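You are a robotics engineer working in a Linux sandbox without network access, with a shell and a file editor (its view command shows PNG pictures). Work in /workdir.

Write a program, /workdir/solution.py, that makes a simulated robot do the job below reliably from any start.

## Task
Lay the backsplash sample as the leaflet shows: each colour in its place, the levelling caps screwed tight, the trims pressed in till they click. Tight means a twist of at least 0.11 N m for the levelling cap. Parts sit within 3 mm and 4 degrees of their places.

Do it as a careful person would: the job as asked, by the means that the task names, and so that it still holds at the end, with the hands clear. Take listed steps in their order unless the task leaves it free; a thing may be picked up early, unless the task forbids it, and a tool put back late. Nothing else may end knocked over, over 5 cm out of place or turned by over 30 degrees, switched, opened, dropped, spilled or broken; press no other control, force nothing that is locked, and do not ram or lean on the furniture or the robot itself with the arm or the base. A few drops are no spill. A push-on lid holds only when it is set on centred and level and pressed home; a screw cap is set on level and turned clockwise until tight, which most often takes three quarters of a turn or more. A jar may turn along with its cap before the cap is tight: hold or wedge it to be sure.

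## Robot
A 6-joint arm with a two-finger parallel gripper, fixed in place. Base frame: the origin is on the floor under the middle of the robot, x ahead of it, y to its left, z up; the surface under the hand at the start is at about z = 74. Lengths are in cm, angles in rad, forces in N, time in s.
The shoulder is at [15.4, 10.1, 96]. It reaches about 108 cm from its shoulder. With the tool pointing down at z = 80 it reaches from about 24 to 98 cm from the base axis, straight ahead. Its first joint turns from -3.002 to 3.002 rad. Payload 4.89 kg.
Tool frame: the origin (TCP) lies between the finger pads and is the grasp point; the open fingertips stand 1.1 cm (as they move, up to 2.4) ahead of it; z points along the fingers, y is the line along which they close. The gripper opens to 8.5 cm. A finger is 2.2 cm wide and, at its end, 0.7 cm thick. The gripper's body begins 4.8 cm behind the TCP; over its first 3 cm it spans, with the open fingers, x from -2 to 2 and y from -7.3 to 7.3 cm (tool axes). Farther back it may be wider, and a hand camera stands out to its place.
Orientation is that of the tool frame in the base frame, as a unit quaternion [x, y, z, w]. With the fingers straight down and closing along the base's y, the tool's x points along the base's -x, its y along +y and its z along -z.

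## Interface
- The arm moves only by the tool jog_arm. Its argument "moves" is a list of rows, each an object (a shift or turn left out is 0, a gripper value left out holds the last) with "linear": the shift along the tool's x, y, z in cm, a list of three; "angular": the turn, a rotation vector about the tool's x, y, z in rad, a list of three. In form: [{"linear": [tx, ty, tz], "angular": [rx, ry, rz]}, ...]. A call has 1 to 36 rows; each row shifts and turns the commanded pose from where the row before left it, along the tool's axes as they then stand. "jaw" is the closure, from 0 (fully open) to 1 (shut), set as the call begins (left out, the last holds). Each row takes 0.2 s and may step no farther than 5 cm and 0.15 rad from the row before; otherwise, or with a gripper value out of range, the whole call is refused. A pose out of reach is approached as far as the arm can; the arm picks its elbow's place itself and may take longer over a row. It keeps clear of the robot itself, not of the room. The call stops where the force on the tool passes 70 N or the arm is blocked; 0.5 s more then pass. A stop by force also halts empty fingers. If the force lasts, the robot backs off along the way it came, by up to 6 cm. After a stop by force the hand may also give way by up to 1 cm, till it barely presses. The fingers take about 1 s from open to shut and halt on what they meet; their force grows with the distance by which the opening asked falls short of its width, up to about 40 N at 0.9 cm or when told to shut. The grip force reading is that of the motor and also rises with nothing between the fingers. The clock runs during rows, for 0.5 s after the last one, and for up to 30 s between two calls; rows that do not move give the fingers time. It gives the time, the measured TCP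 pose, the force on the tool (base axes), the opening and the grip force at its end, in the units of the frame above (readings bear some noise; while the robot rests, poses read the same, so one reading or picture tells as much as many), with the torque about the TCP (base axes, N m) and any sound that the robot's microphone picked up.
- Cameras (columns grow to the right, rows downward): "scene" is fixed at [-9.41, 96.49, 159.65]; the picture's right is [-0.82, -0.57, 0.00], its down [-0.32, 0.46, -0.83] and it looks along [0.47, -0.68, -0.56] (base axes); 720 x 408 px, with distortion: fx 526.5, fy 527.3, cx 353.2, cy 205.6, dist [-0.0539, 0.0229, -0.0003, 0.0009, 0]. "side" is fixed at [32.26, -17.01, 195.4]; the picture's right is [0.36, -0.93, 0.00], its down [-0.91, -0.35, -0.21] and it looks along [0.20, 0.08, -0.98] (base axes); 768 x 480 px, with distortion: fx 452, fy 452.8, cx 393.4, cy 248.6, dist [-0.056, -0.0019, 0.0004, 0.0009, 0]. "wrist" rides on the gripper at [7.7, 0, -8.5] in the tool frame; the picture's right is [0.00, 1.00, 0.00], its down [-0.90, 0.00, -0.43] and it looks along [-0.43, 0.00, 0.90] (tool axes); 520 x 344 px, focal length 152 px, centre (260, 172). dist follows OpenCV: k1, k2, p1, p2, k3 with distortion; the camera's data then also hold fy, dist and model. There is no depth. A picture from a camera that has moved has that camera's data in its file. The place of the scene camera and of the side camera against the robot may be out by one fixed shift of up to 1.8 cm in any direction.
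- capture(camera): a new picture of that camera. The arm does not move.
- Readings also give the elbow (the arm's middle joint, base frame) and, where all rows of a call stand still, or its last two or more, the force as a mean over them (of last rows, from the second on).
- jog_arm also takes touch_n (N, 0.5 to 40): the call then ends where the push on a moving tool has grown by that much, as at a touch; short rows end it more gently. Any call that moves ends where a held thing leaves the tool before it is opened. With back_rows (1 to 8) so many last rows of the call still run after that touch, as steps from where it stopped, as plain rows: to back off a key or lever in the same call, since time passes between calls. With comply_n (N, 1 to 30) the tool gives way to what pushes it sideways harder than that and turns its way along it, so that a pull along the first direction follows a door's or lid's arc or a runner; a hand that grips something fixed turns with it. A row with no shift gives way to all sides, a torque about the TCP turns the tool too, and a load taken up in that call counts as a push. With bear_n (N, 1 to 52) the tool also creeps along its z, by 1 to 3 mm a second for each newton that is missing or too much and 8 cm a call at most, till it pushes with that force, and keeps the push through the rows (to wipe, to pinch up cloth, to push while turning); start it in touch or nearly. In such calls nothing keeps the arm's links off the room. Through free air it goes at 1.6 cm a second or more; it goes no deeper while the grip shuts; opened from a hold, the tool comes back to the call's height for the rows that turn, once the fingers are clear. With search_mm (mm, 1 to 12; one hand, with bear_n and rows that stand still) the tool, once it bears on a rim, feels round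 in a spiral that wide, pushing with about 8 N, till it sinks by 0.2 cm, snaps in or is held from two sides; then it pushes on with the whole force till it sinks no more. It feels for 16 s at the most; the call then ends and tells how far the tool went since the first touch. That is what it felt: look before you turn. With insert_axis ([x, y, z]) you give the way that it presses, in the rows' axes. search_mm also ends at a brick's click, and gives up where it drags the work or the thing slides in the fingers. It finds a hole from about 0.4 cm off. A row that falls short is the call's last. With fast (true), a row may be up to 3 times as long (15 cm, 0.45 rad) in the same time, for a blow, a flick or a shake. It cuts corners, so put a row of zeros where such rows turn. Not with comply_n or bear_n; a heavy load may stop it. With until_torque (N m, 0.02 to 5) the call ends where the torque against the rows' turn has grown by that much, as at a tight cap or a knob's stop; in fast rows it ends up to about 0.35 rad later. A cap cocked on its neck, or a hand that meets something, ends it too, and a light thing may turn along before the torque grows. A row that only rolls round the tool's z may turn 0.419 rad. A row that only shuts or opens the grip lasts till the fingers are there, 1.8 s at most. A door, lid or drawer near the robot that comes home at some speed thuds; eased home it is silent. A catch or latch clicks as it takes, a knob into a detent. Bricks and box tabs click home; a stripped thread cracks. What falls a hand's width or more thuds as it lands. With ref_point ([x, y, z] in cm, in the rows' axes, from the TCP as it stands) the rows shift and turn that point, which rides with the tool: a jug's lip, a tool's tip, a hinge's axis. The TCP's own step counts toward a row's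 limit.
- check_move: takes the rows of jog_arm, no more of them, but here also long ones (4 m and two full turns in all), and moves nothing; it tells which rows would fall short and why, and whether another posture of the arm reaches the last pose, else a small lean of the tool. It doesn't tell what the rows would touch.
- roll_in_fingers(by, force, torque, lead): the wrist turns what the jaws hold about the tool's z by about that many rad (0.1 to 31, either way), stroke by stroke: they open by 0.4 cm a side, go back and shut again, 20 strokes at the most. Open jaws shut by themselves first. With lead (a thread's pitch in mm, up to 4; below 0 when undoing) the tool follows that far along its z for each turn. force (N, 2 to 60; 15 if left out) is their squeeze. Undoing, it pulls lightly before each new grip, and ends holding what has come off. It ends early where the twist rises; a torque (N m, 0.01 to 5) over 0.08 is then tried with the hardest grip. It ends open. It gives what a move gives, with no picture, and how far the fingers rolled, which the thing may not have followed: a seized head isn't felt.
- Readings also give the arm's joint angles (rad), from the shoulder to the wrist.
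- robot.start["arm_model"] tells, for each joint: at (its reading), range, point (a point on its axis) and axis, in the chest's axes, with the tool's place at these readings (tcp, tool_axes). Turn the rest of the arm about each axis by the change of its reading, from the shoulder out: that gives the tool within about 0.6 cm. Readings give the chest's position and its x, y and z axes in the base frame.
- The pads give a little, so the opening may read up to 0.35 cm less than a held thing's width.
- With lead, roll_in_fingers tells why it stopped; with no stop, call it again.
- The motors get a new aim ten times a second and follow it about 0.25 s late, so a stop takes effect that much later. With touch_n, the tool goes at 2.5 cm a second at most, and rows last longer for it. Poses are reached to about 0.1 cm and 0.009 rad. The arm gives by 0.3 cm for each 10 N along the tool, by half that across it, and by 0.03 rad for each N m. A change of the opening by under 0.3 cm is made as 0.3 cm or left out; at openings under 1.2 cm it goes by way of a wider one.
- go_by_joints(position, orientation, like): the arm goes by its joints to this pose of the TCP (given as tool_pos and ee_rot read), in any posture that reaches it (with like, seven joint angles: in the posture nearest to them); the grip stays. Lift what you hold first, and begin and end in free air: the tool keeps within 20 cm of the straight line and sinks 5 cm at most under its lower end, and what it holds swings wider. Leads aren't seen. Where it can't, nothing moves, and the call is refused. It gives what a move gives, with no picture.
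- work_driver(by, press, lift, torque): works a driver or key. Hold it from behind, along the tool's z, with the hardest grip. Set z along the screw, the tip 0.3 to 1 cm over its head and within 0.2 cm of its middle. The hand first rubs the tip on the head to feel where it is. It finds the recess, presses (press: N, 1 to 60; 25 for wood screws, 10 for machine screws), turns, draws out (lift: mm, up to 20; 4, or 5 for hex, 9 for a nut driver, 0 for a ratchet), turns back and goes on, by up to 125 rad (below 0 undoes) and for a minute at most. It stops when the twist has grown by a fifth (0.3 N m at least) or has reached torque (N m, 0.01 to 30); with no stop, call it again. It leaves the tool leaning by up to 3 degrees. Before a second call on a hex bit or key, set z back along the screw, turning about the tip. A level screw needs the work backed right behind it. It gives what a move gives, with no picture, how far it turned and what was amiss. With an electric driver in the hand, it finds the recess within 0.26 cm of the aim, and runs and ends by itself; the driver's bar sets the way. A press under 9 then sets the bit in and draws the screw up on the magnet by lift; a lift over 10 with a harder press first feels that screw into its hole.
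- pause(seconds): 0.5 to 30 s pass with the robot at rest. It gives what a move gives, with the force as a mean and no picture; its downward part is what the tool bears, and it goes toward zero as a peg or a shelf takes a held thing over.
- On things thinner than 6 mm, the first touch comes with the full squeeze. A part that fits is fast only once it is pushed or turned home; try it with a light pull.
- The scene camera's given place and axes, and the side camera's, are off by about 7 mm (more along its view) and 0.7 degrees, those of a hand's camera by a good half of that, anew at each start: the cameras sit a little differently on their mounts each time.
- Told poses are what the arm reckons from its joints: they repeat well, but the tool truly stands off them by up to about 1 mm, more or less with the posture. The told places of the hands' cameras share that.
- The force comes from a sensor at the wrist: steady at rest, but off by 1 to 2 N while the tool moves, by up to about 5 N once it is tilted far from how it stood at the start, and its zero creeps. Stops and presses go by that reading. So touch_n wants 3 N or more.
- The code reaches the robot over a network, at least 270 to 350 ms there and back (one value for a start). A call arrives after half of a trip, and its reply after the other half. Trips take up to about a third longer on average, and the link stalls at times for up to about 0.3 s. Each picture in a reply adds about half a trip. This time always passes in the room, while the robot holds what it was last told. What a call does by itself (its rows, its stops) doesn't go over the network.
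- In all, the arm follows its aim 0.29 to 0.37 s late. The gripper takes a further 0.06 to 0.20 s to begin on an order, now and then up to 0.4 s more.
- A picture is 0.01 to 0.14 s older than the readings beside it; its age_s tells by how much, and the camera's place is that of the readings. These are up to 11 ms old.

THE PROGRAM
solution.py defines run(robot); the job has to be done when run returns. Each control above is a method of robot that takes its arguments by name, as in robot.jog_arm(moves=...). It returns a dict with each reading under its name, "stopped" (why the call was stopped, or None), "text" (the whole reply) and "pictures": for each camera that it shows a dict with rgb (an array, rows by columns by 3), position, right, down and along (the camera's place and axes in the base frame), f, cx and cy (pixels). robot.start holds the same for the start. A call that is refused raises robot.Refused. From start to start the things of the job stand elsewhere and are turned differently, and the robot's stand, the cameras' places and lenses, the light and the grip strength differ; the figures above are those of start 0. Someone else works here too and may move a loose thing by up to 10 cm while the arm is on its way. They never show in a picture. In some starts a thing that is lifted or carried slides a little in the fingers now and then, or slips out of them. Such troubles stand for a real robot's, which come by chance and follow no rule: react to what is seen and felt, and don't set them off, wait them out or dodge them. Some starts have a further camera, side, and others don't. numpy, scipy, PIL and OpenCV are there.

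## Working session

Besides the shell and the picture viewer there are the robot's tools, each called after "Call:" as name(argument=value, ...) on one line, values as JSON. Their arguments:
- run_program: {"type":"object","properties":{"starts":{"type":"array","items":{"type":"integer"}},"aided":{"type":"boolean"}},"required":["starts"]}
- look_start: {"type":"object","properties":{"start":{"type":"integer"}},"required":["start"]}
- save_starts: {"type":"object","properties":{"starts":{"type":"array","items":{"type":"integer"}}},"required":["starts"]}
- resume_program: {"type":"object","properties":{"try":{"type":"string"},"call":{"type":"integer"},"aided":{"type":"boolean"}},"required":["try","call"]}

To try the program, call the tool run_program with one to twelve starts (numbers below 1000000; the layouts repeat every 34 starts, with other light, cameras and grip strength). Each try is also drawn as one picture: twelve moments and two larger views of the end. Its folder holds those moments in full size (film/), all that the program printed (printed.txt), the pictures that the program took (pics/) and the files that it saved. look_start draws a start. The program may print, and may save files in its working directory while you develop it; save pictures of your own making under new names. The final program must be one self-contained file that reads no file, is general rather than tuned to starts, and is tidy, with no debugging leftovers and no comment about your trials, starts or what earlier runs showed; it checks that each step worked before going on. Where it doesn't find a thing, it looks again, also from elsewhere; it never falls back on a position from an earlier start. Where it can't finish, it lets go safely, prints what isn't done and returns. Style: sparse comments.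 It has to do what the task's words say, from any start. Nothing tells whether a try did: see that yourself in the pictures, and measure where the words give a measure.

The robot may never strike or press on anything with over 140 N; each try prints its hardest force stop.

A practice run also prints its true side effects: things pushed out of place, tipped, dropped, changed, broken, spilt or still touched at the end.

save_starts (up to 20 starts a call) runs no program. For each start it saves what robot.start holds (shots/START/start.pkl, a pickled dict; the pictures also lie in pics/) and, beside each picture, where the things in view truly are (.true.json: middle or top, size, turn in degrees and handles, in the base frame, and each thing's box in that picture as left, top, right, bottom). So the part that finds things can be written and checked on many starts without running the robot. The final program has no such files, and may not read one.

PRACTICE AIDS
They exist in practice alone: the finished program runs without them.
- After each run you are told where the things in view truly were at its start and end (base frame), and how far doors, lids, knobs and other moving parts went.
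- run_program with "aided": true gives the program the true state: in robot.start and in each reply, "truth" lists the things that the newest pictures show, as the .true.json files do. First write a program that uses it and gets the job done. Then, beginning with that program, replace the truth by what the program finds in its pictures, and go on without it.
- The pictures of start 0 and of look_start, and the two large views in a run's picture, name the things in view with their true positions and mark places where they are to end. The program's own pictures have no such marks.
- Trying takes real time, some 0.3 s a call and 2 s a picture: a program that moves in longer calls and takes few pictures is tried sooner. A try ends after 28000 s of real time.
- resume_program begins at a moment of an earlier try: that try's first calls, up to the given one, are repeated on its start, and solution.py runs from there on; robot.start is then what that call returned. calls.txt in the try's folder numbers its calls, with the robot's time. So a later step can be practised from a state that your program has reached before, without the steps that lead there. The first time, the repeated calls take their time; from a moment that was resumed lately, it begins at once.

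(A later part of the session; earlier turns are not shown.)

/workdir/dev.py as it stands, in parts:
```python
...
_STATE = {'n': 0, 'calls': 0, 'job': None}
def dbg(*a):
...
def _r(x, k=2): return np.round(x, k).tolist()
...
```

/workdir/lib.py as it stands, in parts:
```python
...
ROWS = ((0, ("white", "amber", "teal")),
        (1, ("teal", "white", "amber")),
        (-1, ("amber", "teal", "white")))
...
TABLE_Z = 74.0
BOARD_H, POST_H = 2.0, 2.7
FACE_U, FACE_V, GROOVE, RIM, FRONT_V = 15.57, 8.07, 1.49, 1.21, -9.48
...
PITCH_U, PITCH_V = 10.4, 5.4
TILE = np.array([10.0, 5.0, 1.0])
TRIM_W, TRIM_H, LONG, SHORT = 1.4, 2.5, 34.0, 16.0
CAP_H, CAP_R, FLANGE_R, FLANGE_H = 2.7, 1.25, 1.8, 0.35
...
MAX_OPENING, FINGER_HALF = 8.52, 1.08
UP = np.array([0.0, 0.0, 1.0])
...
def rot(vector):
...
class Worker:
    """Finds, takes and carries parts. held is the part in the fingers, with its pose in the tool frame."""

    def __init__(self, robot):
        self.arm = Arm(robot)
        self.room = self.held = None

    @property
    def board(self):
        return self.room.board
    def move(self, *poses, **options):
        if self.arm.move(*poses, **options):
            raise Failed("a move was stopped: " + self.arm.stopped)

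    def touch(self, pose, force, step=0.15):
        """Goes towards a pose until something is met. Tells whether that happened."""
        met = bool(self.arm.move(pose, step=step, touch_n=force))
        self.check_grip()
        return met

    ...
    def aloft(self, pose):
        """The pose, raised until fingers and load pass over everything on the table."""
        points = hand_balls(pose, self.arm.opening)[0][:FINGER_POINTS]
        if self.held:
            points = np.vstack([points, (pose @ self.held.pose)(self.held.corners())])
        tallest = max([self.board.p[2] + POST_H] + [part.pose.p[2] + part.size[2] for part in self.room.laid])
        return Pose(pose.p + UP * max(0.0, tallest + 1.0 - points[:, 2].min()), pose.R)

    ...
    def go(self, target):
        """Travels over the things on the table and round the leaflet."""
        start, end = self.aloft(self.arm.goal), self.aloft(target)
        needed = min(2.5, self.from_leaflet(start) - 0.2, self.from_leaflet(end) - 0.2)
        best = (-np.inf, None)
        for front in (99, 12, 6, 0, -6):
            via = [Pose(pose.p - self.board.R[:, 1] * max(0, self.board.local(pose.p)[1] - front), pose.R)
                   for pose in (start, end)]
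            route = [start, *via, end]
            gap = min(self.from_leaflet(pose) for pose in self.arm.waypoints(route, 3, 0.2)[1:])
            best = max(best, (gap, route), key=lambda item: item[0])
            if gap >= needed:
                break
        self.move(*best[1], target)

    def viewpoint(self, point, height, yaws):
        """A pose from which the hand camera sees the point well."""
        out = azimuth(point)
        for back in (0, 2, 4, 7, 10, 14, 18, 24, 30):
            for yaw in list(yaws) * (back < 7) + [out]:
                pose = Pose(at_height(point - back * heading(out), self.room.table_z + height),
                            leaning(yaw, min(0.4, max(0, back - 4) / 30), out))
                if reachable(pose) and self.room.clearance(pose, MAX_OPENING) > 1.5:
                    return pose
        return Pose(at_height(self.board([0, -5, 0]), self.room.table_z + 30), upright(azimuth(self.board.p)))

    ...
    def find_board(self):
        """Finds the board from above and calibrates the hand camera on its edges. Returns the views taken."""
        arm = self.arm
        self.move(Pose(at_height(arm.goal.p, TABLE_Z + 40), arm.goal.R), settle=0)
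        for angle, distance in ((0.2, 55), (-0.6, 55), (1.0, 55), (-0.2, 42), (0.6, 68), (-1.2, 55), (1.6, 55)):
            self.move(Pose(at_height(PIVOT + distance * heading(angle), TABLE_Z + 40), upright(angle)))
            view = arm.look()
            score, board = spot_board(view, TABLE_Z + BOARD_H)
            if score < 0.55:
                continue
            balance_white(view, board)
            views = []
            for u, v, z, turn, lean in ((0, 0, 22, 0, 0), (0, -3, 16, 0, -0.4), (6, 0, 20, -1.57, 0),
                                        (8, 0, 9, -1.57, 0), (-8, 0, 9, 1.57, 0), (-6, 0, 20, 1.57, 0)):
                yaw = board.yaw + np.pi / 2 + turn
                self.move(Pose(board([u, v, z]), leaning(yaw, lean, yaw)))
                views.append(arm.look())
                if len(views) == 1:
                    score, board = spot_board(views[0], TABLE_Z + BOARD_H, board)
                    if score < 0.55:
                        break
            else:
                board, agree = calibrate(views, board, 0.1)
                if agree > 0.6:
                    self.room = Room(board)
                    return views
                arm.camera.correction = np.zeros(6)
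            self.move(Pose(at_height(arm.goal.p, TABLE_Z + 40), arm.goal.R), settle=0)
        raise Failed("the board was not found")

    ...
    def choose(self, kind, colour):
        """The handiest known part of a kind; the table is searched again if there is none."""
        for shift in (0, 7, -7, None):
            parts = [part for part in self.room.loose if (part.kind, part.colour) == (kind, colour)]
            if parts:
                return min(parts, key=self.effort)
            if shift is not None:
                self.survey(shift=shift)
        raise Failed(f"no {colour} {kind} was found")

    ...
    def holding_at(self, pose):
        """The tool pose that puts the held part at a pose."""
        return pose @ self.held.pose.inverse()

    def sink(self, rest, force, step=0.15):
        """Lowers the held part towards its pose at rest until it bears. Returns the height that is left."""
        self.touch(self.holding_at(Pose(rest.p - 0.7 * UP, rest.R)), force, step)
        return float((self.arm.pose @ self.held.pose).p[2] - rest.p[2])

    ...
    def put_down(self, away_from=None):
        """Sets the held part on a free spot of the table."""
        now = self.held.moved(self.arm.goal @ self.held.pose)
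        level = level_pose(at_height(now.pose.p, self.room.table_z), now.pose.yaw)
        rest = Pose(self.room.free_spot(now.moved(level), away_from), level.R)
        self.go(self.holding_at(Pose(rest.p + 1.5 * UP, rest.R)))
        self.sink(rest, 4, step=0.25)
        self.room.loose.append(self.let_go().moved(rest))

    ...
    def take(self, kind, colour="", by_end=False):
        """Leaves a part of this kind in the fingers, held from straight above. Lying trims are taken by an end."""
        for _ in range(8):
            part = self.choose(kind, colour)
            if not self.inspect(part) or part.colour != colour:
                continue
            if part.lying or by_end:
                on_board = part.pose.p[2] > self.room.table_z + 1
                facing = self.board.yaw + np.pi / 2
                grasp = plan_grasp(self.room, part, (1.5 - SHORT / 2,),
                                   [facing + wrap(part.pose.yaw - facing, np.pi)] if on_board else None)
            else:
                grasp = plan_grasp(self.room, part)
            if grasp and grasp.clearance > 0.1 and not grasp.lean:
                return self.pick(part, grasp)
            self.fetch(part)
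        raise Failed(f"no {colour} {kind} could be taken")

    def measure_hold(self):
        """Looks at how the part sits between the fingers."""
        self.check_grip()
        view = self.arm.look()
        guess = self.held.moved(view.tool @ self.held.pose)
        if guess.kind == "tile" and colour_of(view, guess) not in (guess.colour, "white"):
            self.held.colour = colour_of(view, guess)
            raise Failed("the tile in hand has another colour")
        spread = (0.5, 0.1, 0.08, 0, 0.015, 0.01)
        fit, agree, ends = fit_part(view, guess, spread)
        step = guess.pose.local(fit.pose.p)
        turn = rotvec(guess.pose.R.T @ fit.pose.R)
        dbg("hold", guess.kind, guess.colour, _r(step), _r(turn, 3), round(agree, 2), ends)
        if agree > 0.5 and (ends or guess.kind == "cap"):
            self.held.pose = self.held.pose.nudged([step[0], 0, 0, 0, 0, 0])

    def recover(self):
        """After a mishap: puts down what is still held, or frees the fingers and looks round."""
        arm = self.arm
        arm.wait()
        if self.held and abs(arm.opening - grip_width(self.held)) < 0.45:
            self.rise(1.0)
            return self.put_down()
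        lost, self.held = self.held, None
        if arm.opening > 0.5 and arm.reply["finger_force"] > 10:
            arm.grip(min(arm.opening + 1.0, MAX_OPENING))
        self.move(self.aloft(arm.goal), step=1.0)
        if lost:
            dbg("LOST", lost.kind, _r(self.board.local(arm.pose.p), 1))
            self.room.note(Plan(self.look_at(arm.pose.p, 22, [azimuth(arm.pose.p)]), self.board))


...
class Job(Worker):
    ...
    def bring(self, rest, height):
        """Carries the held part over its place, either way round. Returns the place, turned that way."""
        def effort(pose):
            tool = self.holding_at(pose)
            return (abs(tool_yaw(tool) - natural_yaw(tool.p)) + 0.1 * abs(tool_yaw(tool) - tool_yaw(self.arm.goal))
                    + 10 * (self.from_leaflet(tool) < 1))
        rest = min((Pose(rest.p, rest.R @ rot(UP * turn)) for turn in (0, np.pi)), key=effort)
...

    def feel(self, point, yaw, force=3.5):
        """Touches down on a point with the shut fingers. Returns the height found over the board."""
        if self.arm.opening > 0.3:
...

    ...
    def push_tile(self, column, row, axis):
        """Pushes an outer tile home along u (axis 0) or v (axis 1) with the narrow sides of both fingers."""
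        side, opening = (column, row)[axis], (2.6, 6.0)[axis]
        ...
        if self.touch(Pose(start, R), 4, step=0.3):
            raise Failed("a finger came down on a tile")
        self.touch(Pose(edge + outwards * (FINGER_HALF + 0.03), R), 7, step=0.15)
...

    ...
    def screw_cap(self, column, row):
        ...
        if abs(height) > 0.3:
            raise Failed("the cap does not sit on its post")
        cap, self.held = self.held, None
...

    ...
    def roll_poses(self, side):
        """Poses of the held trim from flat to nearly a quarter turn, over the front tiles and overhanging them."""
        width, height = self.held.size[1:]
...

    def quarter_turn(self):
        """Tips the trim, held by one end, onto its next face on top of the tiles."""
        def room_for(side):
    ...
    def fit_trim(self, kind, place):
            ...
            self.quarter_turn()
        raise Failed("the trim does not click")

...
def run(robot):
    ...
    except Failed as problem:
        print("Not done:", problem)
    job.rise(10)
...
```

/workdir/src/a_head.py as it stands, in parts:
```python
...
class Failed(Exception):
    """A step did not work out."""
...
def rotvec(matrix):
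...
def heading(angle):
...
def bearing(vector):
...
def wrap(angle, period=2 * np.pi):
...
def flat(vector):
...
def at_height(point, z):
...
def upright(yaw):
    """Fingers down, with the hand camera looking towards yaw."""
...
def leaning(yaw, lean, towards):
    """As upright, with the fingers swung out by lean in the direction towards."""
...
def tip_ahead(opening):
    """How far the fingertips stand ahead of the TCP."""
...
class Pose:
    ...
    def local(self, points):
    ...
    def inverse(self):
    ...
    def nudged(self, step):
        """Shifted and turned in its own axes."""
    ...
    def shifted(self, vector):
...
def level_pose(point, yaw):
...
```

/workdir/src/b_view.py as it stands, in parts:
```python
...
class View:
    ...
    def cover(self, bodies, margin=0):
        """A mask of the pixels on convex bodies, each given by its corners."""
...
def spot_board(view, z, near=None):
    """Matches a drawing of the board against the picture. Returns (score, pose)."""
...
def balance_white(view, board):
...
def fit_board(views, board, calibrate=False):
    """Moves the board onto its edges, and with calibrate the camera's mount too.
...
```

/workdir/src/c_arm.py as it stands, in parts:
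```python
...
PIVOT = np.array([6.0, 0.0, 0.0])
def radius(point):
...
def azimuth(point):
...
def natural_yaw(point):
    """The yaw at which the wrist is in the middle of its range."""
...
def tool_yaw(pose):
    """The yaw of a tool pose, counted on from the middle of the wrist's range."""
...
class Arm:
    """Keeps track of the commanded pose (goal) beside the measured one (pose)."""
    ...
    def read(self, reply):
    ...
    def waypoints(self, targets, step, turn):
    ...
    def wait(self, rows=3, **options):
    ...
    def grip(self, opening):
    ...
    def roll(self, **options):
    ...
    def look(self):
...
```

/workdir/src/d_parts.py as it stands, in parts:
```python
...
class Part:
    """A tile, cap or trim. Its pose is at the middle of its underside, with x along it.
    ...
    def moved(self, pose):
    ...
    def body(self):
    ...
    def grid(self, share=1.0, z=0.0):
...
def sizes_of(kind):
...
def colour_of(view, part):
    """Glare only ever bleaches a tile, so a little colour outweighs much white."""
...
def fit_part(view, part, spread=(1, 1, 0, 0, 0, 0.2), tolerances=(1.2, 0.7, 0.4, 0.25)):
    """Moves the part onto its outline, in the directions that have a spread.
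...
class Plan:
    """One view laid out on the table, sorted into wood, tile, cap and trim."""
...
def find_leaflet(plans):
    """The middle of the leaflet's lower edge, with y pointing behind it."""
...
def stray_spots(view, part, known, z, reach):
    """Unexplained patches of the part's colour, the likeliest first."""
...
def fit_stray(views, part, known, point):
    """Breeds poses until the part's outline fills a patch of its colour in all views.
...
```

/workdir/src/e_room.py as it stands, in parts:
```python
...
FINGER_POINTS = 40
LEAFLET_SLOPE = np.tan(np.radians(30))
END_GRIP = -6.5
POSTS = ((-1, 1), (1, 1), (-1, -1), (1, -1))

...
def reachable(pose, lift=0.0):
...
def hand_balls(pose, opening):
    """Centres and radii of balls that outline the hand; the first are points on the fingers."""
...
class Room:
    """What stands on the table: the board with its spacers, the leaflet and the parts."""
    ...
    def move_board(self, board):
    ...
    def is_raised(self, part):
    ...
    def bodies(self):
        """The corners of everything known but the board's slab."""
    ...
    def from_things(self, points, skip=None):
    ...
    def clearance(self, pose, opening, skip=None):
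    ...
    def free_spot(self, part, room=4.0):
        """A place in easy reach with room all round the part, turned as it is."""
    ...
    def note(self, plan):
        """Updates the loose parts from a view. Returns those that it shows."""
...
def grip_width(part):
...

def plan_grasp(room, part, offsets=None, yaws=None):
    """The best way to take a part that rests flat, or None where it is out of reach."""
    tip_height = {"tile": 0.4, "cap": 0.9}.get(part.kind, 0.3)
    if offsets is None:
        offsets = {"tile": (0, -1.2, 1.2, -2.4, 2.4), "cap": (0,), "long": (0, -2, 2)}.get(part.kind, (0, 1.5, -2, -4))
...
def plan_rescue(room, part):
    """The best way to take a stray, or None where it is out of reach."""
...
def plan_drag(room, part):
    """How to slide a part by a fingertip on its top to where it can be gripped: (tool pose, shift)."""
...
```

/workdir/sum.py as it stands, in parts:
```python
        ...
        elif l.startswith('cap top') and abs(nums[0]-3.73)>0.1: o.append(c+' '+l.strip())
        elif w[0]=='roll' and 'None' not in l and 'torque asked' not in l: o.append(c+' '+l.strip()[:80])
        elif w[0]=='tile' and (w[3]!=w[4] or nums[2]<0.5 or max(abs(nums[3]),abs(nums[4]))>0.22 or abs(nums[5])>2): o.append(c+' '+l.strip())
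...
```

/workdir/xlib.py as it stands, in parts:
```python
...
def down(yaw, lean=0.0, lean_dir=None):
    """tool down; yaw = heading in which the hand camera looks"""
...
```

```bash
cd /workdir && python - <<'E'
p='src/e_room.py'; s=open(p).read()
s=s.replace('''def plan_grasp(room, part, offsets=None, yaws=None):''','''def plan_grasp(room, part, offsets=None, yaws=None, tip_height=None):''')
s=s.replace('''    tip_height = {"tile": 0.4, "cap": 0.9}.get(part.kind, 0.3)
''','''    tip_height = tip_height or {"tile": 0.4, "cap": 0.9}.get(part.kind, DEEP_GRIP)
''')
s=s.replace('END_GRIP = -6.5\n','END_GRIP, DEEP_GRIP, HIGH_GRIP = -6.5, 0.3, 1.65\n')
open(p,'w').write(s)
E
cat > src/f_hand.py <<'E'


# ---------------------------------------------------------------- looking, taking, carrying

class Worker:
    """Finds, takes and carries parts. held is the part in the fingers, with its pose in the tool frame."""

    def __init__(self, robot):
        self.arm = Arm(robot)
        self.room = self.held = None

    @property
    def board(self):
        return self.room.board

    @property
    def facing(self):
        """The yaw at which the hand looks at the board from the counter side."""
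        return self.board.yaw + np.pi / 2

    # Moving

    def move(self, *poses, **options):
        stopped = self.arm.move(*poses, **options)
        if self.held and (self.arm.opening < 0.8 or "left the tool" in (stopped or "")):
            raise Failed(f"the {self.held.name} left the fingers")
        if stopped and "touch_n" not in options:
            raise Failed("a move was " + stopped)
        return bool(stopped)

    def touch(self, pose, force, step=0.15):
        """Goes towards a pose until something is met. Tells whether that happened."""
        return self.move(pose, step=step, touch_n=force)

    def rise(self, height, step=1.0):
        self.move(self.arm.goal.shifted(height * UP), step=step, settle=0)

    def load(self, pose):
        """Points on the underside of the held part, with the tool at a pose."""
        return self.held.moved(pose @ self.held.pose).grid() if self.held else np.zeros((0, 3))

    def aloft(self, pose):
        """The pose, raised until fingers and load pass over everything on the table."""
        lowest = np.vstack([hand_balls(pose, self.arm.opening)[0][:FINGER_POINTS], self.load(pose)])[:, 2].min()
        tallest = max(part.body()[:, 2].max() for part in self.room.spacers + self.room.laid + self.room.loose)
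        return pose.shifted(UP * max(0.0, tallest + 1.0 - lowest))

    def from_leaflet(self, pose):
        centres, radii = hand_balls(pose, self.arm.opening)
        return np.r_[self.room.from_leaflet(centres) - radii, self.room.from_leaflet(self.load(pose))].min()

    def go(self, target):
        """Travels over the things on the table and round the leaflet."""
        start, end = self.aloft(self.arm.goal), self.aloft(target)
        needed = min(2.5, self.from_leaflet(start) - 0.2, self.from_leaflet(end) - 0.2)
        best = (-np.inf, None)
        for front in (99, 12, 6, 0, -6):
            route = [start, *(pose.shifted(-self.board.R[:, 1] * max(0, self.board.local(pose.p)[1] - front))
                              for pose in (start, end)), end]
            gap = min(self.from_leaflet(pose) for pose in self.arm.waypoints(route, 3, 0.2)[1:])
            best = max(best, (gap, route), key=lambda item: item[0])
            if gap >= needed:
                break
        self.move(*best[1], target)

    # Looking

    def viewpoint(self, point, height, yaws):
        """A pose from which the hand camera sees the point well."""
        out = azimuth(point)
        for back in (0, 2, 4, 7, 10, 14, 18, 24, 30):
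            for yaw in list(yaws) * (back < 7) + [out]:
                pose = Pose(at_height(point - back * heading(out), self.room.table_z + height),
                            leaning(yaw, min(0.4, max(0, back - 4) / 30), out))
                if reachable(pose) and self.room.clearance(pose, MAX_OPENING) > 1.5:
                    return pose
        return Pose(at_height(self.board([0, -5, 0]), self.room.table_z + 30), upright(azimuth(self.board.p)))

    def look_at(self, point, height, yaws):
        if self.arm.opening < 6.4:
            self.arm.grip(7.0)
        self.go(self.viewpoint(point, height, yaws))
        return self.arm.look()

    def find_board(self):
        """Finds the board from above and calibrates the hand camera on its edges. Returns the views taken."""
        arm = self.arm
        for angle, distance in ((0.2, 55), (-0.6, 55), (1.0, 55), (-0.2, 42), (0.6, 68), (-1.2, 55), (1.6, 55)):
            self.move(Pose(at_height(arm.goal.p, TABLE_Z + 40), arm.goal.R),
                      Pose(at_height(PIVOT + distance * heading(angle), TABLE_Z + 40), upright(angle)))
            view = arm.look()
            score, board = spot_board(view, TABLE_Z + BOARD_H)
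            if score < 0.55:
                continue
            balance_white(view, board)
            views = []
            for u, v, z, turn, lean in ((0, 0, 22, 0, 0), (0, -3, 16, 0, -0.4), (6, 0, 20, -1.57, 0),
                                        (8, 0, 9, -1.57, 0), (-8, 0, 9, 1.57, 0), (-6, 0, 20, 1.57, 0)):
                yaw = board.yaw + np.pi / 2 + turn
                self.move(Pose(board([u, v, z]), leaning(yaw, lean, yaw)))
                views.append(arm.look())
                if len(views) == 1:
                    score, board = spot_board(views[0], TABLE_Z + BOARD_H, board)
                    if score < 0.55:
                        break
            else:
                board, agree = fit_board(views, board, calibrate=True)
                if agree > 0.6:
                    self.room = Room(board)
                    return views
                arm.camera.correction = np.zeros(6)
        raise Failed("the board was not found")

    def track_board(self):
        """The board lies loose, so its place is measured again after every contact. Returns the view."""
        for height, back in ((17, 3.5), (22, 5)):
            view = self.look_at(self.board([0, -back, 0]), height, [self.facing])
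            clear = view.clear
            view.clear = clear & ~view.cover([part.body() for part in self.room.laid + self.room.loose], 1)
            board, agree = fit_board([view], self.board)
            view.clear = clear
            dbg("track", _r(self.board.local(board.p)[:2]), round(np.degrees(wrap(board.yaw - self.board.yaw)), 2), round(agree, 2))
            if agree > 0.45:
                self.room.move_board(board)
                return view
        raise Failed("the board is not where it was")

    def tour(self, shift=0.0):
        """Views that cover the whole table."""
        for u, v in ((-12, -14), (-38, -10), (-36, 14), (-8, 8), (16, 8), (38, 16), (40, -8), (14, -14)):
            point = self.board([u + shift, v + shift / 2, 0])
            point += heading(azimuth(point)) * max(0, 36 - radius(point))
            yield self.look_at(point, 35 - abs(shift) / 2, [self.facing + wrap(azimuth(point) - self.facing) / 2])

    def survey(self):
        """Finds the board, the leaflet and the parts."""
        views = self.find_board()
        self.rise(self.room.table_z + 35 - self.arm.goal.p[2], step=4)
        plans = [Plan(view, self.board) for view in views + list(self.tour())]
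        score, leaflet = find_leaflet(plans)
        self.room.leaflet = leaflet if score > 0.5 else None
        for plan in plans:
            self.room.note(plan)
        dbg("board", _r(self.board.p), round(self.board.yaw, 4), "leaflet", self.room.leaflet and _r(self.board.local(self.room.leaflet.p), 1), [(p.colour or p.kind)[0] + str(p.sightings) for p in self.room.loose])

    def locate(self, part, view=None):
        """Finds a stray near its supposed place, or anywhere in a view. Returns it, or None."""
        room, reach = self.room, 24 if view else 20
        if part in room.loose:
            room.loose.remove(part)
        view = view or self.look_at(part.centre, 26, [azimuth(part.centre)])
        room.note(Plan(view, self.board), but=part)
        for point in stray_spots(view, part, room.bodies(), self.board.p[2], reach)[:2]:
            yaws = azimuth(point) + np.array([2.0, 0.0, -2.0])
            views = [self.look_at(point + 2 * heading(yaw), 17, [yaw]) for yaw in yaws]
            found, filled = fit_stray(views + [view], part, room.bodies(), point)
            dbg_stray(self, part, found, filled, point, views + [view])
            if filled > 0.55 and found.body()[:, 2].min() > room.table_z - 1.2:
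                if np.abs(found.grid()[:, 2] - room.table_z).max() < 0.45:
                    found.pose, found.stray = level_pose(at_height(found.pose.p, room.table_z), found.pose.yaw), False
                    found.seen_from = 99.0
                room.loose.append(found)
                return found
        return None

    def choose(self, kind, colour):
        """The handiest known part of a kind. If there is none, the table and the board are searched again."""
        def known():
            return [part for part in self.room.loose if (part.kind, part.colour) == (kind, colour)]
        wanted = Part(kind, sizes_of(kind)[0], self.board, colour, stray=True)
        for shift in (0, 7, -7):
            for view in self.tour(shift) if not known() else ():
                self.room.note(Plan(view, self.board))
                if not known() and shift:
                    self.locate(wanted.moved(level_pose(view.tool.p, 0)), view)
                if known():
                    break
            if known() or self.locate(wanted):
                return min(known(), key=self.effort)
        raise Missing(f"no {wanted.name} was found")

    def effort(self, part):
        if part.stray or self.room.is_raised(part):
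            return -20
        grasp = plan_grasp(self.room, part)
        return (grasp.cost if grasp else 10) + radius(part.pose.p) / 100 + 2 / part.sightings

    def measure(self, part):
        """Looks closely at a part that rests flat. Tells whether it was seen."""
        grasp, raised = plan_grasp(self.room, part), self.room.is_raised(part)
        yaw = (tool_yaw(grasp.pose) if grasp else part.pose.yaw) + np.pi / 2 * (part.kind == "long")
        for turn, height, ahead in ((0, 14, 0), (np.pi, 15, 0), (0, 12, 4)):
            yaws = [yaw + turn, yaw + turn + np.pi]
            if part.kind == "long":
                yaws.sort(key=lambda y: abs(wrap(y - azimuth(part.pose.p))))
            view = self.look_at(part.pose.p + ahead * heading(yaws[0]), height + 2 * raised, yaws)
            if raised:
                fit, agree, ends = max((fit_part(view, replace(part, size=size)) for size in sizes_of(part.kind)),
                                       key=lambda fit: fit[1])
                if agree > 0.55 and ends:
                    part.pose, part.size = fit.pose, fit.size
                    return True
            elif part in self.room.note(Plan(view, self.board)):
                return True
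            if part not in self.room.loose:
                break
        return False

    def inspect(self, part):
        """Measures a part from close by. Returns it, or None if it is gone."""
        was_stray = part.stray
        if was_stray:
            part = self.locate(part)
        if part is None or part.stray or self.measure(part):
            return part
        if part not in self.room.loose:
            return None
        return part if was_stray else self.locate(part)

    # Taking and leaving

    def pick(self, part, grasp, regrip=0.0):
        """With regrip, a first squeeze low down centres the part, and the real grip is that much higher."""
        arm, was_stray = self.arm, part.stray
        arm.grip(grasp.opening)
        self.go(grasp.pose.nudged([0, 0, -3.2, 0, 0, 0]))
        part.stray = True
        if self.touch(grasp.pose, 5, step=0.4) and arm.pose.p[2] > grasp.pose.p[2] + (0.6 if was_stray else 0.25):
            raise Failed(f"a finger met something beside the {part.name}")
        arm.grip(0)
        if was_stray and part.is_trim and (arm.opening > 1.95) != part.lying:
            part.pose = part.pose.nudged([0, -part.size[2] / 2, part.size[2] / 2 - part.size[1] / 2, 0, 0, 0])
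            part.size = part.size[[0, 2, 1]]
        if abs(arm.opening - grip_width(part)) > (0.6 if was_stray else 0.35):
            raise Failed(f"the {part.name} is not between the fingers")
        if regrip:
            arm.grip(arm.opening + 0.6)
            self.move(arm.goal.shifted(regrip * UP), step=0.5)
            arm.grip(0)
        self.room.loose.remove(part)
        self.held = replace(part, pose=squared(arm.pose.inverse() @ part.pose, part), stray=was_stray)
        self.rise(3.0)

    def holding_at(self, pose):
        """The tool pose that puts the held part at a pose."""
        return pose @ self.held.pose.inverse()

    def height_over(self, rest):
        return float((self.arm.pose @ self.held.pose).p[2] - rest.p[2])

    def sink(self, rest, force, step=0.15, beyond=0.7):
        """Lowers the held part towards its pose at rest until it bears. Returns the height that is left."""
        self.touch(self.holding_at(rest.shifted(-beyond * UP)), force, step)
        return self.height_over(rest)

    def let_go(self, spare=1.2):
        """Opens the fingers and draws them up. Returns the part, which counts as a stray until it is checked."""
        part, self.held = replace(self.held, pose=self.arm.pose @ self.held.pose, stray=True), None
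        self.room.loose.append(part)
        self.arm.grip(self.arm.opening + spare)
        self.rise(2.5, step=0.6)
        return part

    def put_down(self, trusted=True):
        """Sets the held part on a free spot of the table."""
        if self.held.kind == "cap" and abs(self.held.pose.R[2, 2]) < 0.5 or self.held.pose.R[2, 2] > 0:
            return self.tip_cap()
        yaw = (self.arm.goal @ self.held.pose).yaw
        level = level_pose(at_height(self.arm.goal.p, self.room.table_z), yaw)
        rest = Pose(self.room.free_spot(self.held.moved(level)), level.R)
        self.go(self.holding_at(rest.shifted(2.0 * UP)))
        height = self.sink(rest, 4, step=0.25, beyond=1.5)
        part = self.let_go()
        part.pose, part.stray, part.seen_from = rest, not trusted or abs(height) > 0.5, 99.0

    def tip_cap(self):
        """Sets down a toppled cap with the hand swung over, so that it falls onto its next face."""
        spot = self.room.free_spot(self.held.moved(level_pose(at_height(self.arm.goal.p, self.room.table_z), 0)), 9)
        poses = [Pose(spot + 3.5 * UP, leaning(yaw, 1.0, yaw)) for yaw in np.arange(12) * np.pi / 6]
        pose = max(poses, key=lambda pose: min(self.room.clearance(pose, 5.5), 3) - 10 * (not reachable(pose, 6)))
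        self.go(pose.shifted(3 * UP))
        self.touch(pose.shifted(-2 * UP), 3, step=0.25)
        self.let_go(2.6)
        self.rise(4.0)

    def drag(self, part, pose, shift):
        """Slides a part along with the shut fingers on its top."""
        was_stray = part.stray
        self.arm.grip(0)
        self.go(pose.shifted(2 * UP))
        part.stray = True
        met = self.touch(pose.shifted(-UP * (1.0 if was_stray else 0.5)), 3)
        if not met or abs(self.arm.pose.p[2] - pose.p[2]) > (1.0 if was_stray else 0.55):
            raise Failed(f"the {part.name} is not under the fingertip")
        start = Pose(self.arm.pose.p - 0.3 * UP, self.arm.goal.R)
        self.move(start, settle=0)
        self.touch(start.shifted(shift), 12, step=0.5)
        self.rise(2.0)
        part.pose, part.stray = part.pose.shifted(shift), was_stray

    def fetch(self, part):
        """Brings a part that is too far off, hemmed in or askew to where it can be taken properly."""
        if part.stray:
            grasp = plan_rescue(self.room, part)
        else:
            grasp = plan_grasp(self.room, part, (0, -3, 3, -6, 6) if part.kind == "short" else None)
        dbg("fetch", part.name, part.stray, grasp and (_r(grasp.clearance), _r(grasp.opening), _r(part.pose.local(grasp.pose([0, 0, tip_ahead(grip_width(part))])), 1)))
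        slide = None if grasp and (grasp.clearance > 0.1 or part.kind == "cap") else plan_drag(self.room, part)
        if slide:
            self.drag(part, *slide)
        elif grasp:
            self.pick(part, grasp)
            self.put_down()
        else:
            part.stray = True
            raise Failed(f"there is no way to get at the {part.name}")

    def take(self, kind, colour=""):
        """Leaves a part of this kind in the fingers, held from straight above. Lying trims are taken by an end."""
        for _ in range(8):
            part = self.inspect(self.choose(kind, colour))
            if part is None or part.colour != colour:
                continue
            if part.stray:
                grasp = None
            elif part.lying:
                yaws = [self.facing + wrap(part.pose.yaw - self.facing, np.pi)] if self.room.is_raised(part) else None
                grasp = plan_grasp(self.room, part, (END_GRIP,), yaws)
            else:
                grasp = plan_grasp(self.room, part)
            if grasp and grasp.clearance > 0.1 and not grasp.lean:
                return self.pick(part, grasp, (HIGH_GRIP - DEEP_GRIP) * (part.is_trim and not part.lying))
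            self.fetch(part)
        raise Failed(f"no {colour} {kind} could be taken")

    def check_hold(self):
        """Looks whether the tile or cap still sits between the fingers as it was taken."""
        view = self.arm.look()
        guess = self.held.moved(view.tool @ self.held.pose)
        if guess.kind == "tile" and colour_of(view, guess) not in (guess.colour, "white"):
            self.held.colour = colour_of(view, guess)
            raise Failed("the tile in hand has another colour")
        fit, agree, _ = fit_part(view, guess, (0.5, 0.1, 0.2, 0, 0.03, 0.01))
        dbg("hold", guess.kind, guess.colour, _r(guess.pose.local(fit.pose.p)), _r(rotvec(guess.pose.R.T @ fit.pose.R), 3), round(agree, 2))
        if agree < 0.45 or flat(fit.pose.p - guess.pose.p) > 0.55:
            raise Failed(f"the {guess.name} sits badly in the fingers")

    def recover(self):
        """After a mishap: puts down what is still held, or frees the fingers and finds what fell."""
        arm = self.arm
        arm.wait(5)
        if self.held and arm.opening > 0.8:
            self.rise(1.0)
            self.put_down(trusted=False)
        else:
            lost, self.held = self.held, None
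            if arm.opening > 0.5 and arm.reply["finger_force"] > 10:
                arm.grip(min(arm.opening + 1.0, MAX_OPENING))
            if lost:
                dbg("LOST", lost.kind, _r(self.board.local(arm.pose.p), 1))
                self.room.loose.append(replace(lost, pose=arm.pose @ lost.pose, stray=True))
            self.rise(5.0)
        self.track_board()
E
cat > src/g_job.py <<'E'


# ---------------------------------------------------------------- the job

GROOVE_DEPTH, SEATED_TOP = 0.48, 2.02


class Job(Worker):
    def __init__(self, robot):
        super().__init__(robot)
        self.tiles, self.unpushed = {}, set()
        self.roll_side = None

    def bring(self, rest, height):
        """Carries the held part over its place, either way round. Returns the place, turned that way."""
        def effort(pose):
            tool = self.holding_at(pose)
            return (abs(tool_yaw(tool) - natural_yaw(tool.p)) + 0.1 * abs(tool_yaw(tool) - tool_yaw(self.arm.goal))
                    + 10 * (self.from_leaflet(tool) < 1))
        rest = min((Pose(rest.p, rest.R @ rot(UP * turn)) for turn in (0, np.pi)), key=effort)
        self.go(self.holding_at(rest.shifted(height * UP)))
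        return rest

    def seat(self, rest, enough, tries):
        """Lowers the held part into a tight place, steered by the push of the edges that it lands on."""
        arm, half = self.arm, self.held.size[:2] / 2
        arm.wait()
        free_force, free_torque, aim = arm.force, arm.torque, rest
        self.touch(self.holding_at(aim.shifted(1.2 * UP)), 4, step=0.45)
        for count in range(tries):
            if self.sink(aim, 5) > enough - 0.1:
                self.move(Pose(at_height(arm.goal.p, arm.pose.p[2] - 0.3), arm.goal.R), step=0.1, settle=4)
            height = self.height_over(rest)
            force = arm.force - free_force
            torque = 100 * (arm.torque - free_torque) - np.cross(arm.pose.R @ self.held.pose.p, force)
            push, spot = (force @ rest.R)[:2], (np.cross(UP, torque) @ rest.R)[:2] / max(force[2], 2)
            dbg("seat", self.held.kind, count, _r(rest.local(aim.p)[:2]), round(height, 2), "F", _r(force @ rest.R, 1), "spot", _r(spot, 1), "Tz", round(torque[2], 1))
            if height < enough:
                return
            step = np.clip(push / 1.5, -1, 1) - np.sign(spot) * ((np.abs(push) < 1) & (np.abs(spot) > half / 2 + 0.7))
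            if flat(step) < 0.5:
                step = heading(2.4 * count)[:2]
            aim = aim.nudged([*0.08 * step, 0, 0, 0, 0.004 * np.clip(torque[2] / (3 * half[0]), -1, 1)])
            self.rise(0.5, step=0.25)
            self.move(self.holding_at(aim.shifted((height + 0.3) * UP)), settle=0)
        raise Failed(f"the {self.held.name} does not go down into its place")

    def feel(self, point, yaw):
        """Touches down on a point with the shut fingers. Returns the height found over the board."""
        if self.arm.opening > 0.3:
            self.arm.grip(0)
        tool = Pose(point + UP * tip_ahead(0), upright(yaw))
        above = tool.shifted(1.1 * UP)
        if flat(self.arm.goal.p - tool.p) < 1.0:
            self.move(above, step=1.0, settle=0)
        else:
            self.go(above)
        self.touch(tool.shifted(-0.7 * UP), 3.5)
        return float(self.arm.pose.p[2] - tip_ahead(0) - self.board.p[2])

    def accept(self, part, pose):
        self.room.loose.remove(part)
        self.room.laid.append(part)
        part.pose, part.stray = pose, False

    # Tiles

    def slot(self, column, row, out=(0.0, 0.0)):
        return self.room.place(column * (PITCH_U + out[0]), row * (PITCH_V + out[1]))

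    def lay_tile(self, column, row):
        """Outer tiles go down a little outwards, which leaves room for the fingers."""
        self.take("tile", dict(ROWS)[row][column + 1])
        place = self.slot(column, row, (0.2, 0.6))
        rest = self.bring(place, POST_H + 0.7)
        self.check_hold()
        self.seat(rest, 0.42, 8)
        tile = self.let_go(0.42)
        top = self.feel(place.p + TILE[2] * UP, tool_yaw(self.arm.goal))
        dbg("top", column, row, round(top, 2))
        self.rise(1.0)
        if abs(top - TILE[2]) > 0.2:
            raise Failed(f"the {tile.name} does not lie flat")
        self.accept(tile, place)
        self.tiles[column, row] = tile
        self.unpushed |= {((column, row), axis) for axis in (0, 1) if (column, row)[axis]}
        self.check_tiles()

    def check_tiles(self):
        """Measures the board and its tiles. Tiles that are far off count as strays again."""
        views = [self.track_board()]
        for slot, tile in list(self.tiles.items()):
            for count in range(3):
                if count == len(views):
                    views.append(self.look_at(self.board.p, 16, [self.facing + (0, -np.pi / 2, np.pi / 2)[count]]))
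                fit, agree, _ = fit_part(views[count], tile, tolerances=(0.5, 0.3, 0.2))
                if agree > 0.5 and colour_of(views[count], fit) == tile.colour:
                    tile.pose = fit.pose
                    break
            else:
                tile.stray = True
            error, turn = self.tile_error(slot), wrap(tile.pose.yaw - self.board.yaw)
            dbg("tile", slot, tile.colour, count, round(agree, 2), _r(error), round(np.degrees(turn), 1))
            if tile.stray or abs(turn) > 0.15 or (np.abs(error) > np.where(slot, 2.0, 0.6)).any():
                tile.stray = True
                self.room.laid.remove(tile)
                self.room.loose.append(self.tiles.pop(slot))
        if any(part.stray for part in self.room.loose):
            dbg("NOTE strays", [part.name for part in self.room.loose if part.stray])

    def tile_error(self, slot):
        return self.slot(*slot).local(self.tiles[slot].pose.p)[:2]

    def push_tile(self, slot, axis):
        """Pushes an outer tile home along u (axis 0) or v (axis 1) with the narrow sides of both fingers."""
        tile, opening = self.tiles[slot], (2.6, 6.0)[axis]
        outwards = slot[axis] * self.board.R[:, axis]
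        if abs(self.arm.opening - opening) > 0.3:
            self.arm.grip(opening)
        off = (tile.pose.p - self.slot(*slot).p) @ outwards
        edge = tile.pose.p + outwards * (TILE[axis] / 2 + FINGER_HALF) + UP * (0.3 + tip_ahead(opening))
        middle = natural_yaw(edge)
        start = Pose(edge + 0.9 * outwards, upright(middle + wrap(bearing(outwards) - middle, np.pi)))
        self.go(start.shifted(1.2 * UP))
        if self.touch(start, 4, step=0.3):
            raise Failed("a finger came down on a tile")
        self.touch(start.shifted(outwards * (0.05 - 0.9 - off)), 4)
        left = (self.arm.pose.p - edge) @ outwards + off
        dbg("pushed", slot, axis, round(off, 2), round(left, 2), bool(self.arm.stopped))
        tile.pose = tile.pose.shifted(outwards * min(left - off, 0))
        self.unpushed.discard((slot, axis))
        self.move(start.shifted(-0.4 * outwards), start.shifted(1.5 * UP - 0.4 * outwards), step=0.8, settle=0)

    def lay_rows(self, rows):
        """Lays the tiles that these rows lack and pushes all of them home."""
        for count in range(4):
            for row, column in product(rows, (0, -1, 1)):
                if (column, row) not in self.tiles:
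                    self.attempt(self.lay_tile, column, row)
            for axis, slot in product((1, 0), self.tiles):
                if (slot, axis) in self.unpushed:
                    self.push_tile(slot, axis)
            self.check_tiles()
            self.unpushed = {(slot, axis) for slot, axis in product(self.tiles, (0, 1))
                             if self.tile_error(slot)[axis] * slot[axis] > 0.22 + 0.05 * count}
            if len(self.tiles) == 3 * len(rows) and not self.unpushed:
                return
        raise Failed("the tiles do not stay in their places")

    # Caps

    def screw_cap(self, column, row):
        arm = self.arm
        self.take("cap")
        post = self.room.place(column * PITCH_U / 2, row * PITCH_V / 2)
        rest = self.bring(post.shifted(1.94 * UP), 1.6)
        self.check_hold()
        self.move(self.holding_at(rest.shifted(1.1 * UP)), step=0.5)
        if self.sink(rest, 4) > 0.5:
            arm.wait(4, bear_n=6, search_mm=4)
            arm.goal = arm.pose
            dbg("searched", round(self.height_over(rest), 2), arm.stopped)
        dbg("cap on", round(self.height_over(rest), 2))
        if not -0.3 < self.height_over(rest) < 0.5:
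            raise Failed("the cap does not sit on its post")
        cap, self.held = self.held, None
        for _ in range(3):
            arm.roll(by=25, force=20, torque=0.25, lead=3)
            dbg("roll", arm.stopped, round((arm.pose @ cap.pose).p[2] - self.board.p[2], 2))
            if arm.stopped:
                break
        tight, yaw = "torque asked" in (arm.stopped or ""), tool_yaw(arm.goal)
        cap = replace(cap, pose=level_pose(arm.pose(cap.pose.p), yaw), stray=True)
        self.room.loose.append(cap)
        self.rise(2.5, step=0.6)
        top = self.feel(at_height(cap.pose.p, self.board.p[2] + TILE[2] + CAP_H), yaw)
        dbg("cap top", round(top, 2))
        self.rise(1.0)
        if not tight or abs(top - TILE[2] - CAP_H) > 0.2:
            self.unscrew(cap.pose.shifted(UP * (self.board.p[2] + top - CAP_H - cap.pose.p[2])), cap)
            raise Failed("the cap did not come down tight on the tiles")
        self.accept(cap, post.shifted(TILE[2] * UP))
        self.track_board()

    def unscrew(self, pose, cap):
        """Leaves the cap in the fingers."""
        arm = self.arm
        arm.grip(4.0)
        self.move(Pose(pose.p + UP * (0.9 + tip_ahead(2 * CAP_R)), upright(natural_yaw(pose.p))), step=0.5)
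        arm.roll(by=-25, force=40, torque=1.0, lead=-3)
        arm.grip(0)
        self.room.loose.remove(cap)
        self.held = cap.moved(Pose(UP * (0.9 + tip_ahead(2 * CAP_R)), upright(np.pi) @ rot(UP * np.pi)))
        self.touch(arm.goal.shifted(2.5 * UP), 6)

    # Trims

    def roll_poses(self, side):
        """Poses of the held trim from flat to nearly a quarter turn, over the front tiles and overhanging them."""
        width, height = self.held.size[1:]
        ahead = -np.sign(self.held.pose.R[0, 0])
        poses = []
        for share in np.linspace(0, 1, 8):
            angle = np.radians(70) * share
            R = self.board.R @ rot([0, side * angle, 0]) @ rot(UP * ahead * np.pi / 2)
            over = TILE[2] + width / 2 * np.sin(angle) + height / 2 * np.cos(angle) + 4 - 2.8 * share
            poses.append(Pose(self.board([side * 11.5, -5.5, over]) - R[:, 2] * height / 2, R))
        return poses

    def quarter_turn(self):
        """Tips the trim, held by one end, onto its next face on top of the tiles."""
        def room_for(side):
            tools = [self.holding_at(pose) for pose in self.roll_poses(side)]
            centres, radii = (part[FINGER_POINTS:] for part in hand_balls(tools[-1].shifted(-1.2 * UP), 4.5))
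            gaps = np.minimum(self.room.from_things(centres), centres[:, 2] - self.room.table_z) - radii
            return min(gaps[:-3].min(), 1.0) + 0.05 * gaps[-3:].min() - 10 * (not all(map(reachable, tools)))
        side = self.roll_side = self.roll_side or max((-1, 1), key=room_for)
        poses = self.roll_poses(side)
        self.go(self.holding_at(poses[0]))
        self.move(*map(self.holding_at, poses[1:]))
        height = self.sink(poses[-1].shifted(-1.2 * UP), 3)
        dbg("rolled", side, round(height, 2))
        trim, self.held = self.held, None
        self.room.loose.append(replace(trim, size=trim.size[[0, 2, 1]], stray=False,
                                       pose=self.room.place(side * 12, -5.5, TILE[2], np.pi / 2)))
        self.arm.grip(grip_width(trim) + 1.8)
        past_end = trim.size[0] / 2 + END_GRIP + 2
        self.move(self.arm.goal.shifted(-past_end * self.board.R[:, 1]), step=1.5, settle=0)
        self.rise(6.0, step=2.0)
        self.move(Pose(self.arm.goal.p + 3 * UP, upright(self.facing)), settle=0)

    def press(self, point, yaw):
        """Presses on a trim until it clicks or is plainly down. Returns the height of its top."""
        arm = self.arm
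        first = self.feel(point, yaw)
        if first > SEATED_TOP + 0.3:
            raise Failed("the trim is not in its groove")
        while not arm.clicked and arm.force[2] < 50 and arm.pose.p[2] - arm.goal.p[2] < 2.4:
            self.move(arm.goal.shifted(-0.4 * UP), step=0.15)
        force = arm.force[2]
        top = self.feel(point, yaw)
        dbg("press", round(first, 2), arm.clicked, round(force, 1), round(top, 2))
        self.rise(1.0)
        return top

    def fit_trim(self, side):
        """Fits the trim on the left (-1), at the back (0) or on the right (1). It only clicks one way up."""
        for _ in range(4):
            self.take("short" if side else "long")
            while self.held.lying:
                self.quarter_turn()
                self.take("short" if side else "long")
            place = self.room.place(side * (FACE_U + GROOVE / 2), (not side) * (FACE_V + GROOVE / 2),
                                    -GROOVE_DEPTH, side * np.pi / 2)
            self.arm.clicked = False
            self.seat(self.bring(place, GROOVE_DEPTH + TILE[2] + 0.6), 0.2, 12)
            trim, yaw = self.let_go(1.1), tool_yaw(self.arm.goal)
            top = self.press(place(UP * TRIM_H), yaw)
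            if top > SEATED_TOP + 0.2:
                raise Failed(f"the {trim.name} does not go down")
            trim.pose, trim.stray = place, False
            if self.arm.clicked:
                self.accept(trim, place)
                self.roll_side = None
                self.track_board()
                return
            self.pick(trim, plan_grasp(self.room, trim, (END_GRIP,), [self.facing] if side else None, HIGH_GRIP))
            self.quarter_turn()
        raise Failed("the trim does not click")

    # The whole job

    def attempt(self, step, *arguments):
        problem = None
        for _ in range(8):
            try:
                if problem:
                    self.recover()
                return step(*arguments)
            except Missing:
                raise
            except Failed as failure:
                problem = failure
                dbg("PROBLEM", step.__name__, problem)
        raise Missing(problem)

    def steps(self):
        rows = [row for row, _ in ROWS]
        for count, name in enumerate(("middle", "back", "front"), 1):
            yield f"the {name} row", self.lay_rows, rows[:count]
        for column, row in POSTS:
            yield f"the {'back' if row > 0 else 'front'} {'right' if column > 0 else 'left'} cap", self.screw_cap, column, row
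        for side, name in ((0, "back"), (-1, "left"), (1, "right")):
            yield f"the {name} trim", self.fit_trim, side


def run(robot):
    job = Job(robot)
    _STATE["job"] = job
    left = list(job.steps())
    try:
        job.survey()
        while left:
            job.attempt(*left[0][1:])
            left.pop(0)
        job.check_tiles()
    except Failed as problem:
        print("Not done:", ", ".join(name for name, *_ in left), "-", problem)
    job.rise(10)
    dbg('END', job.arm.reply['time'])
E
```

```text
(no output)
```

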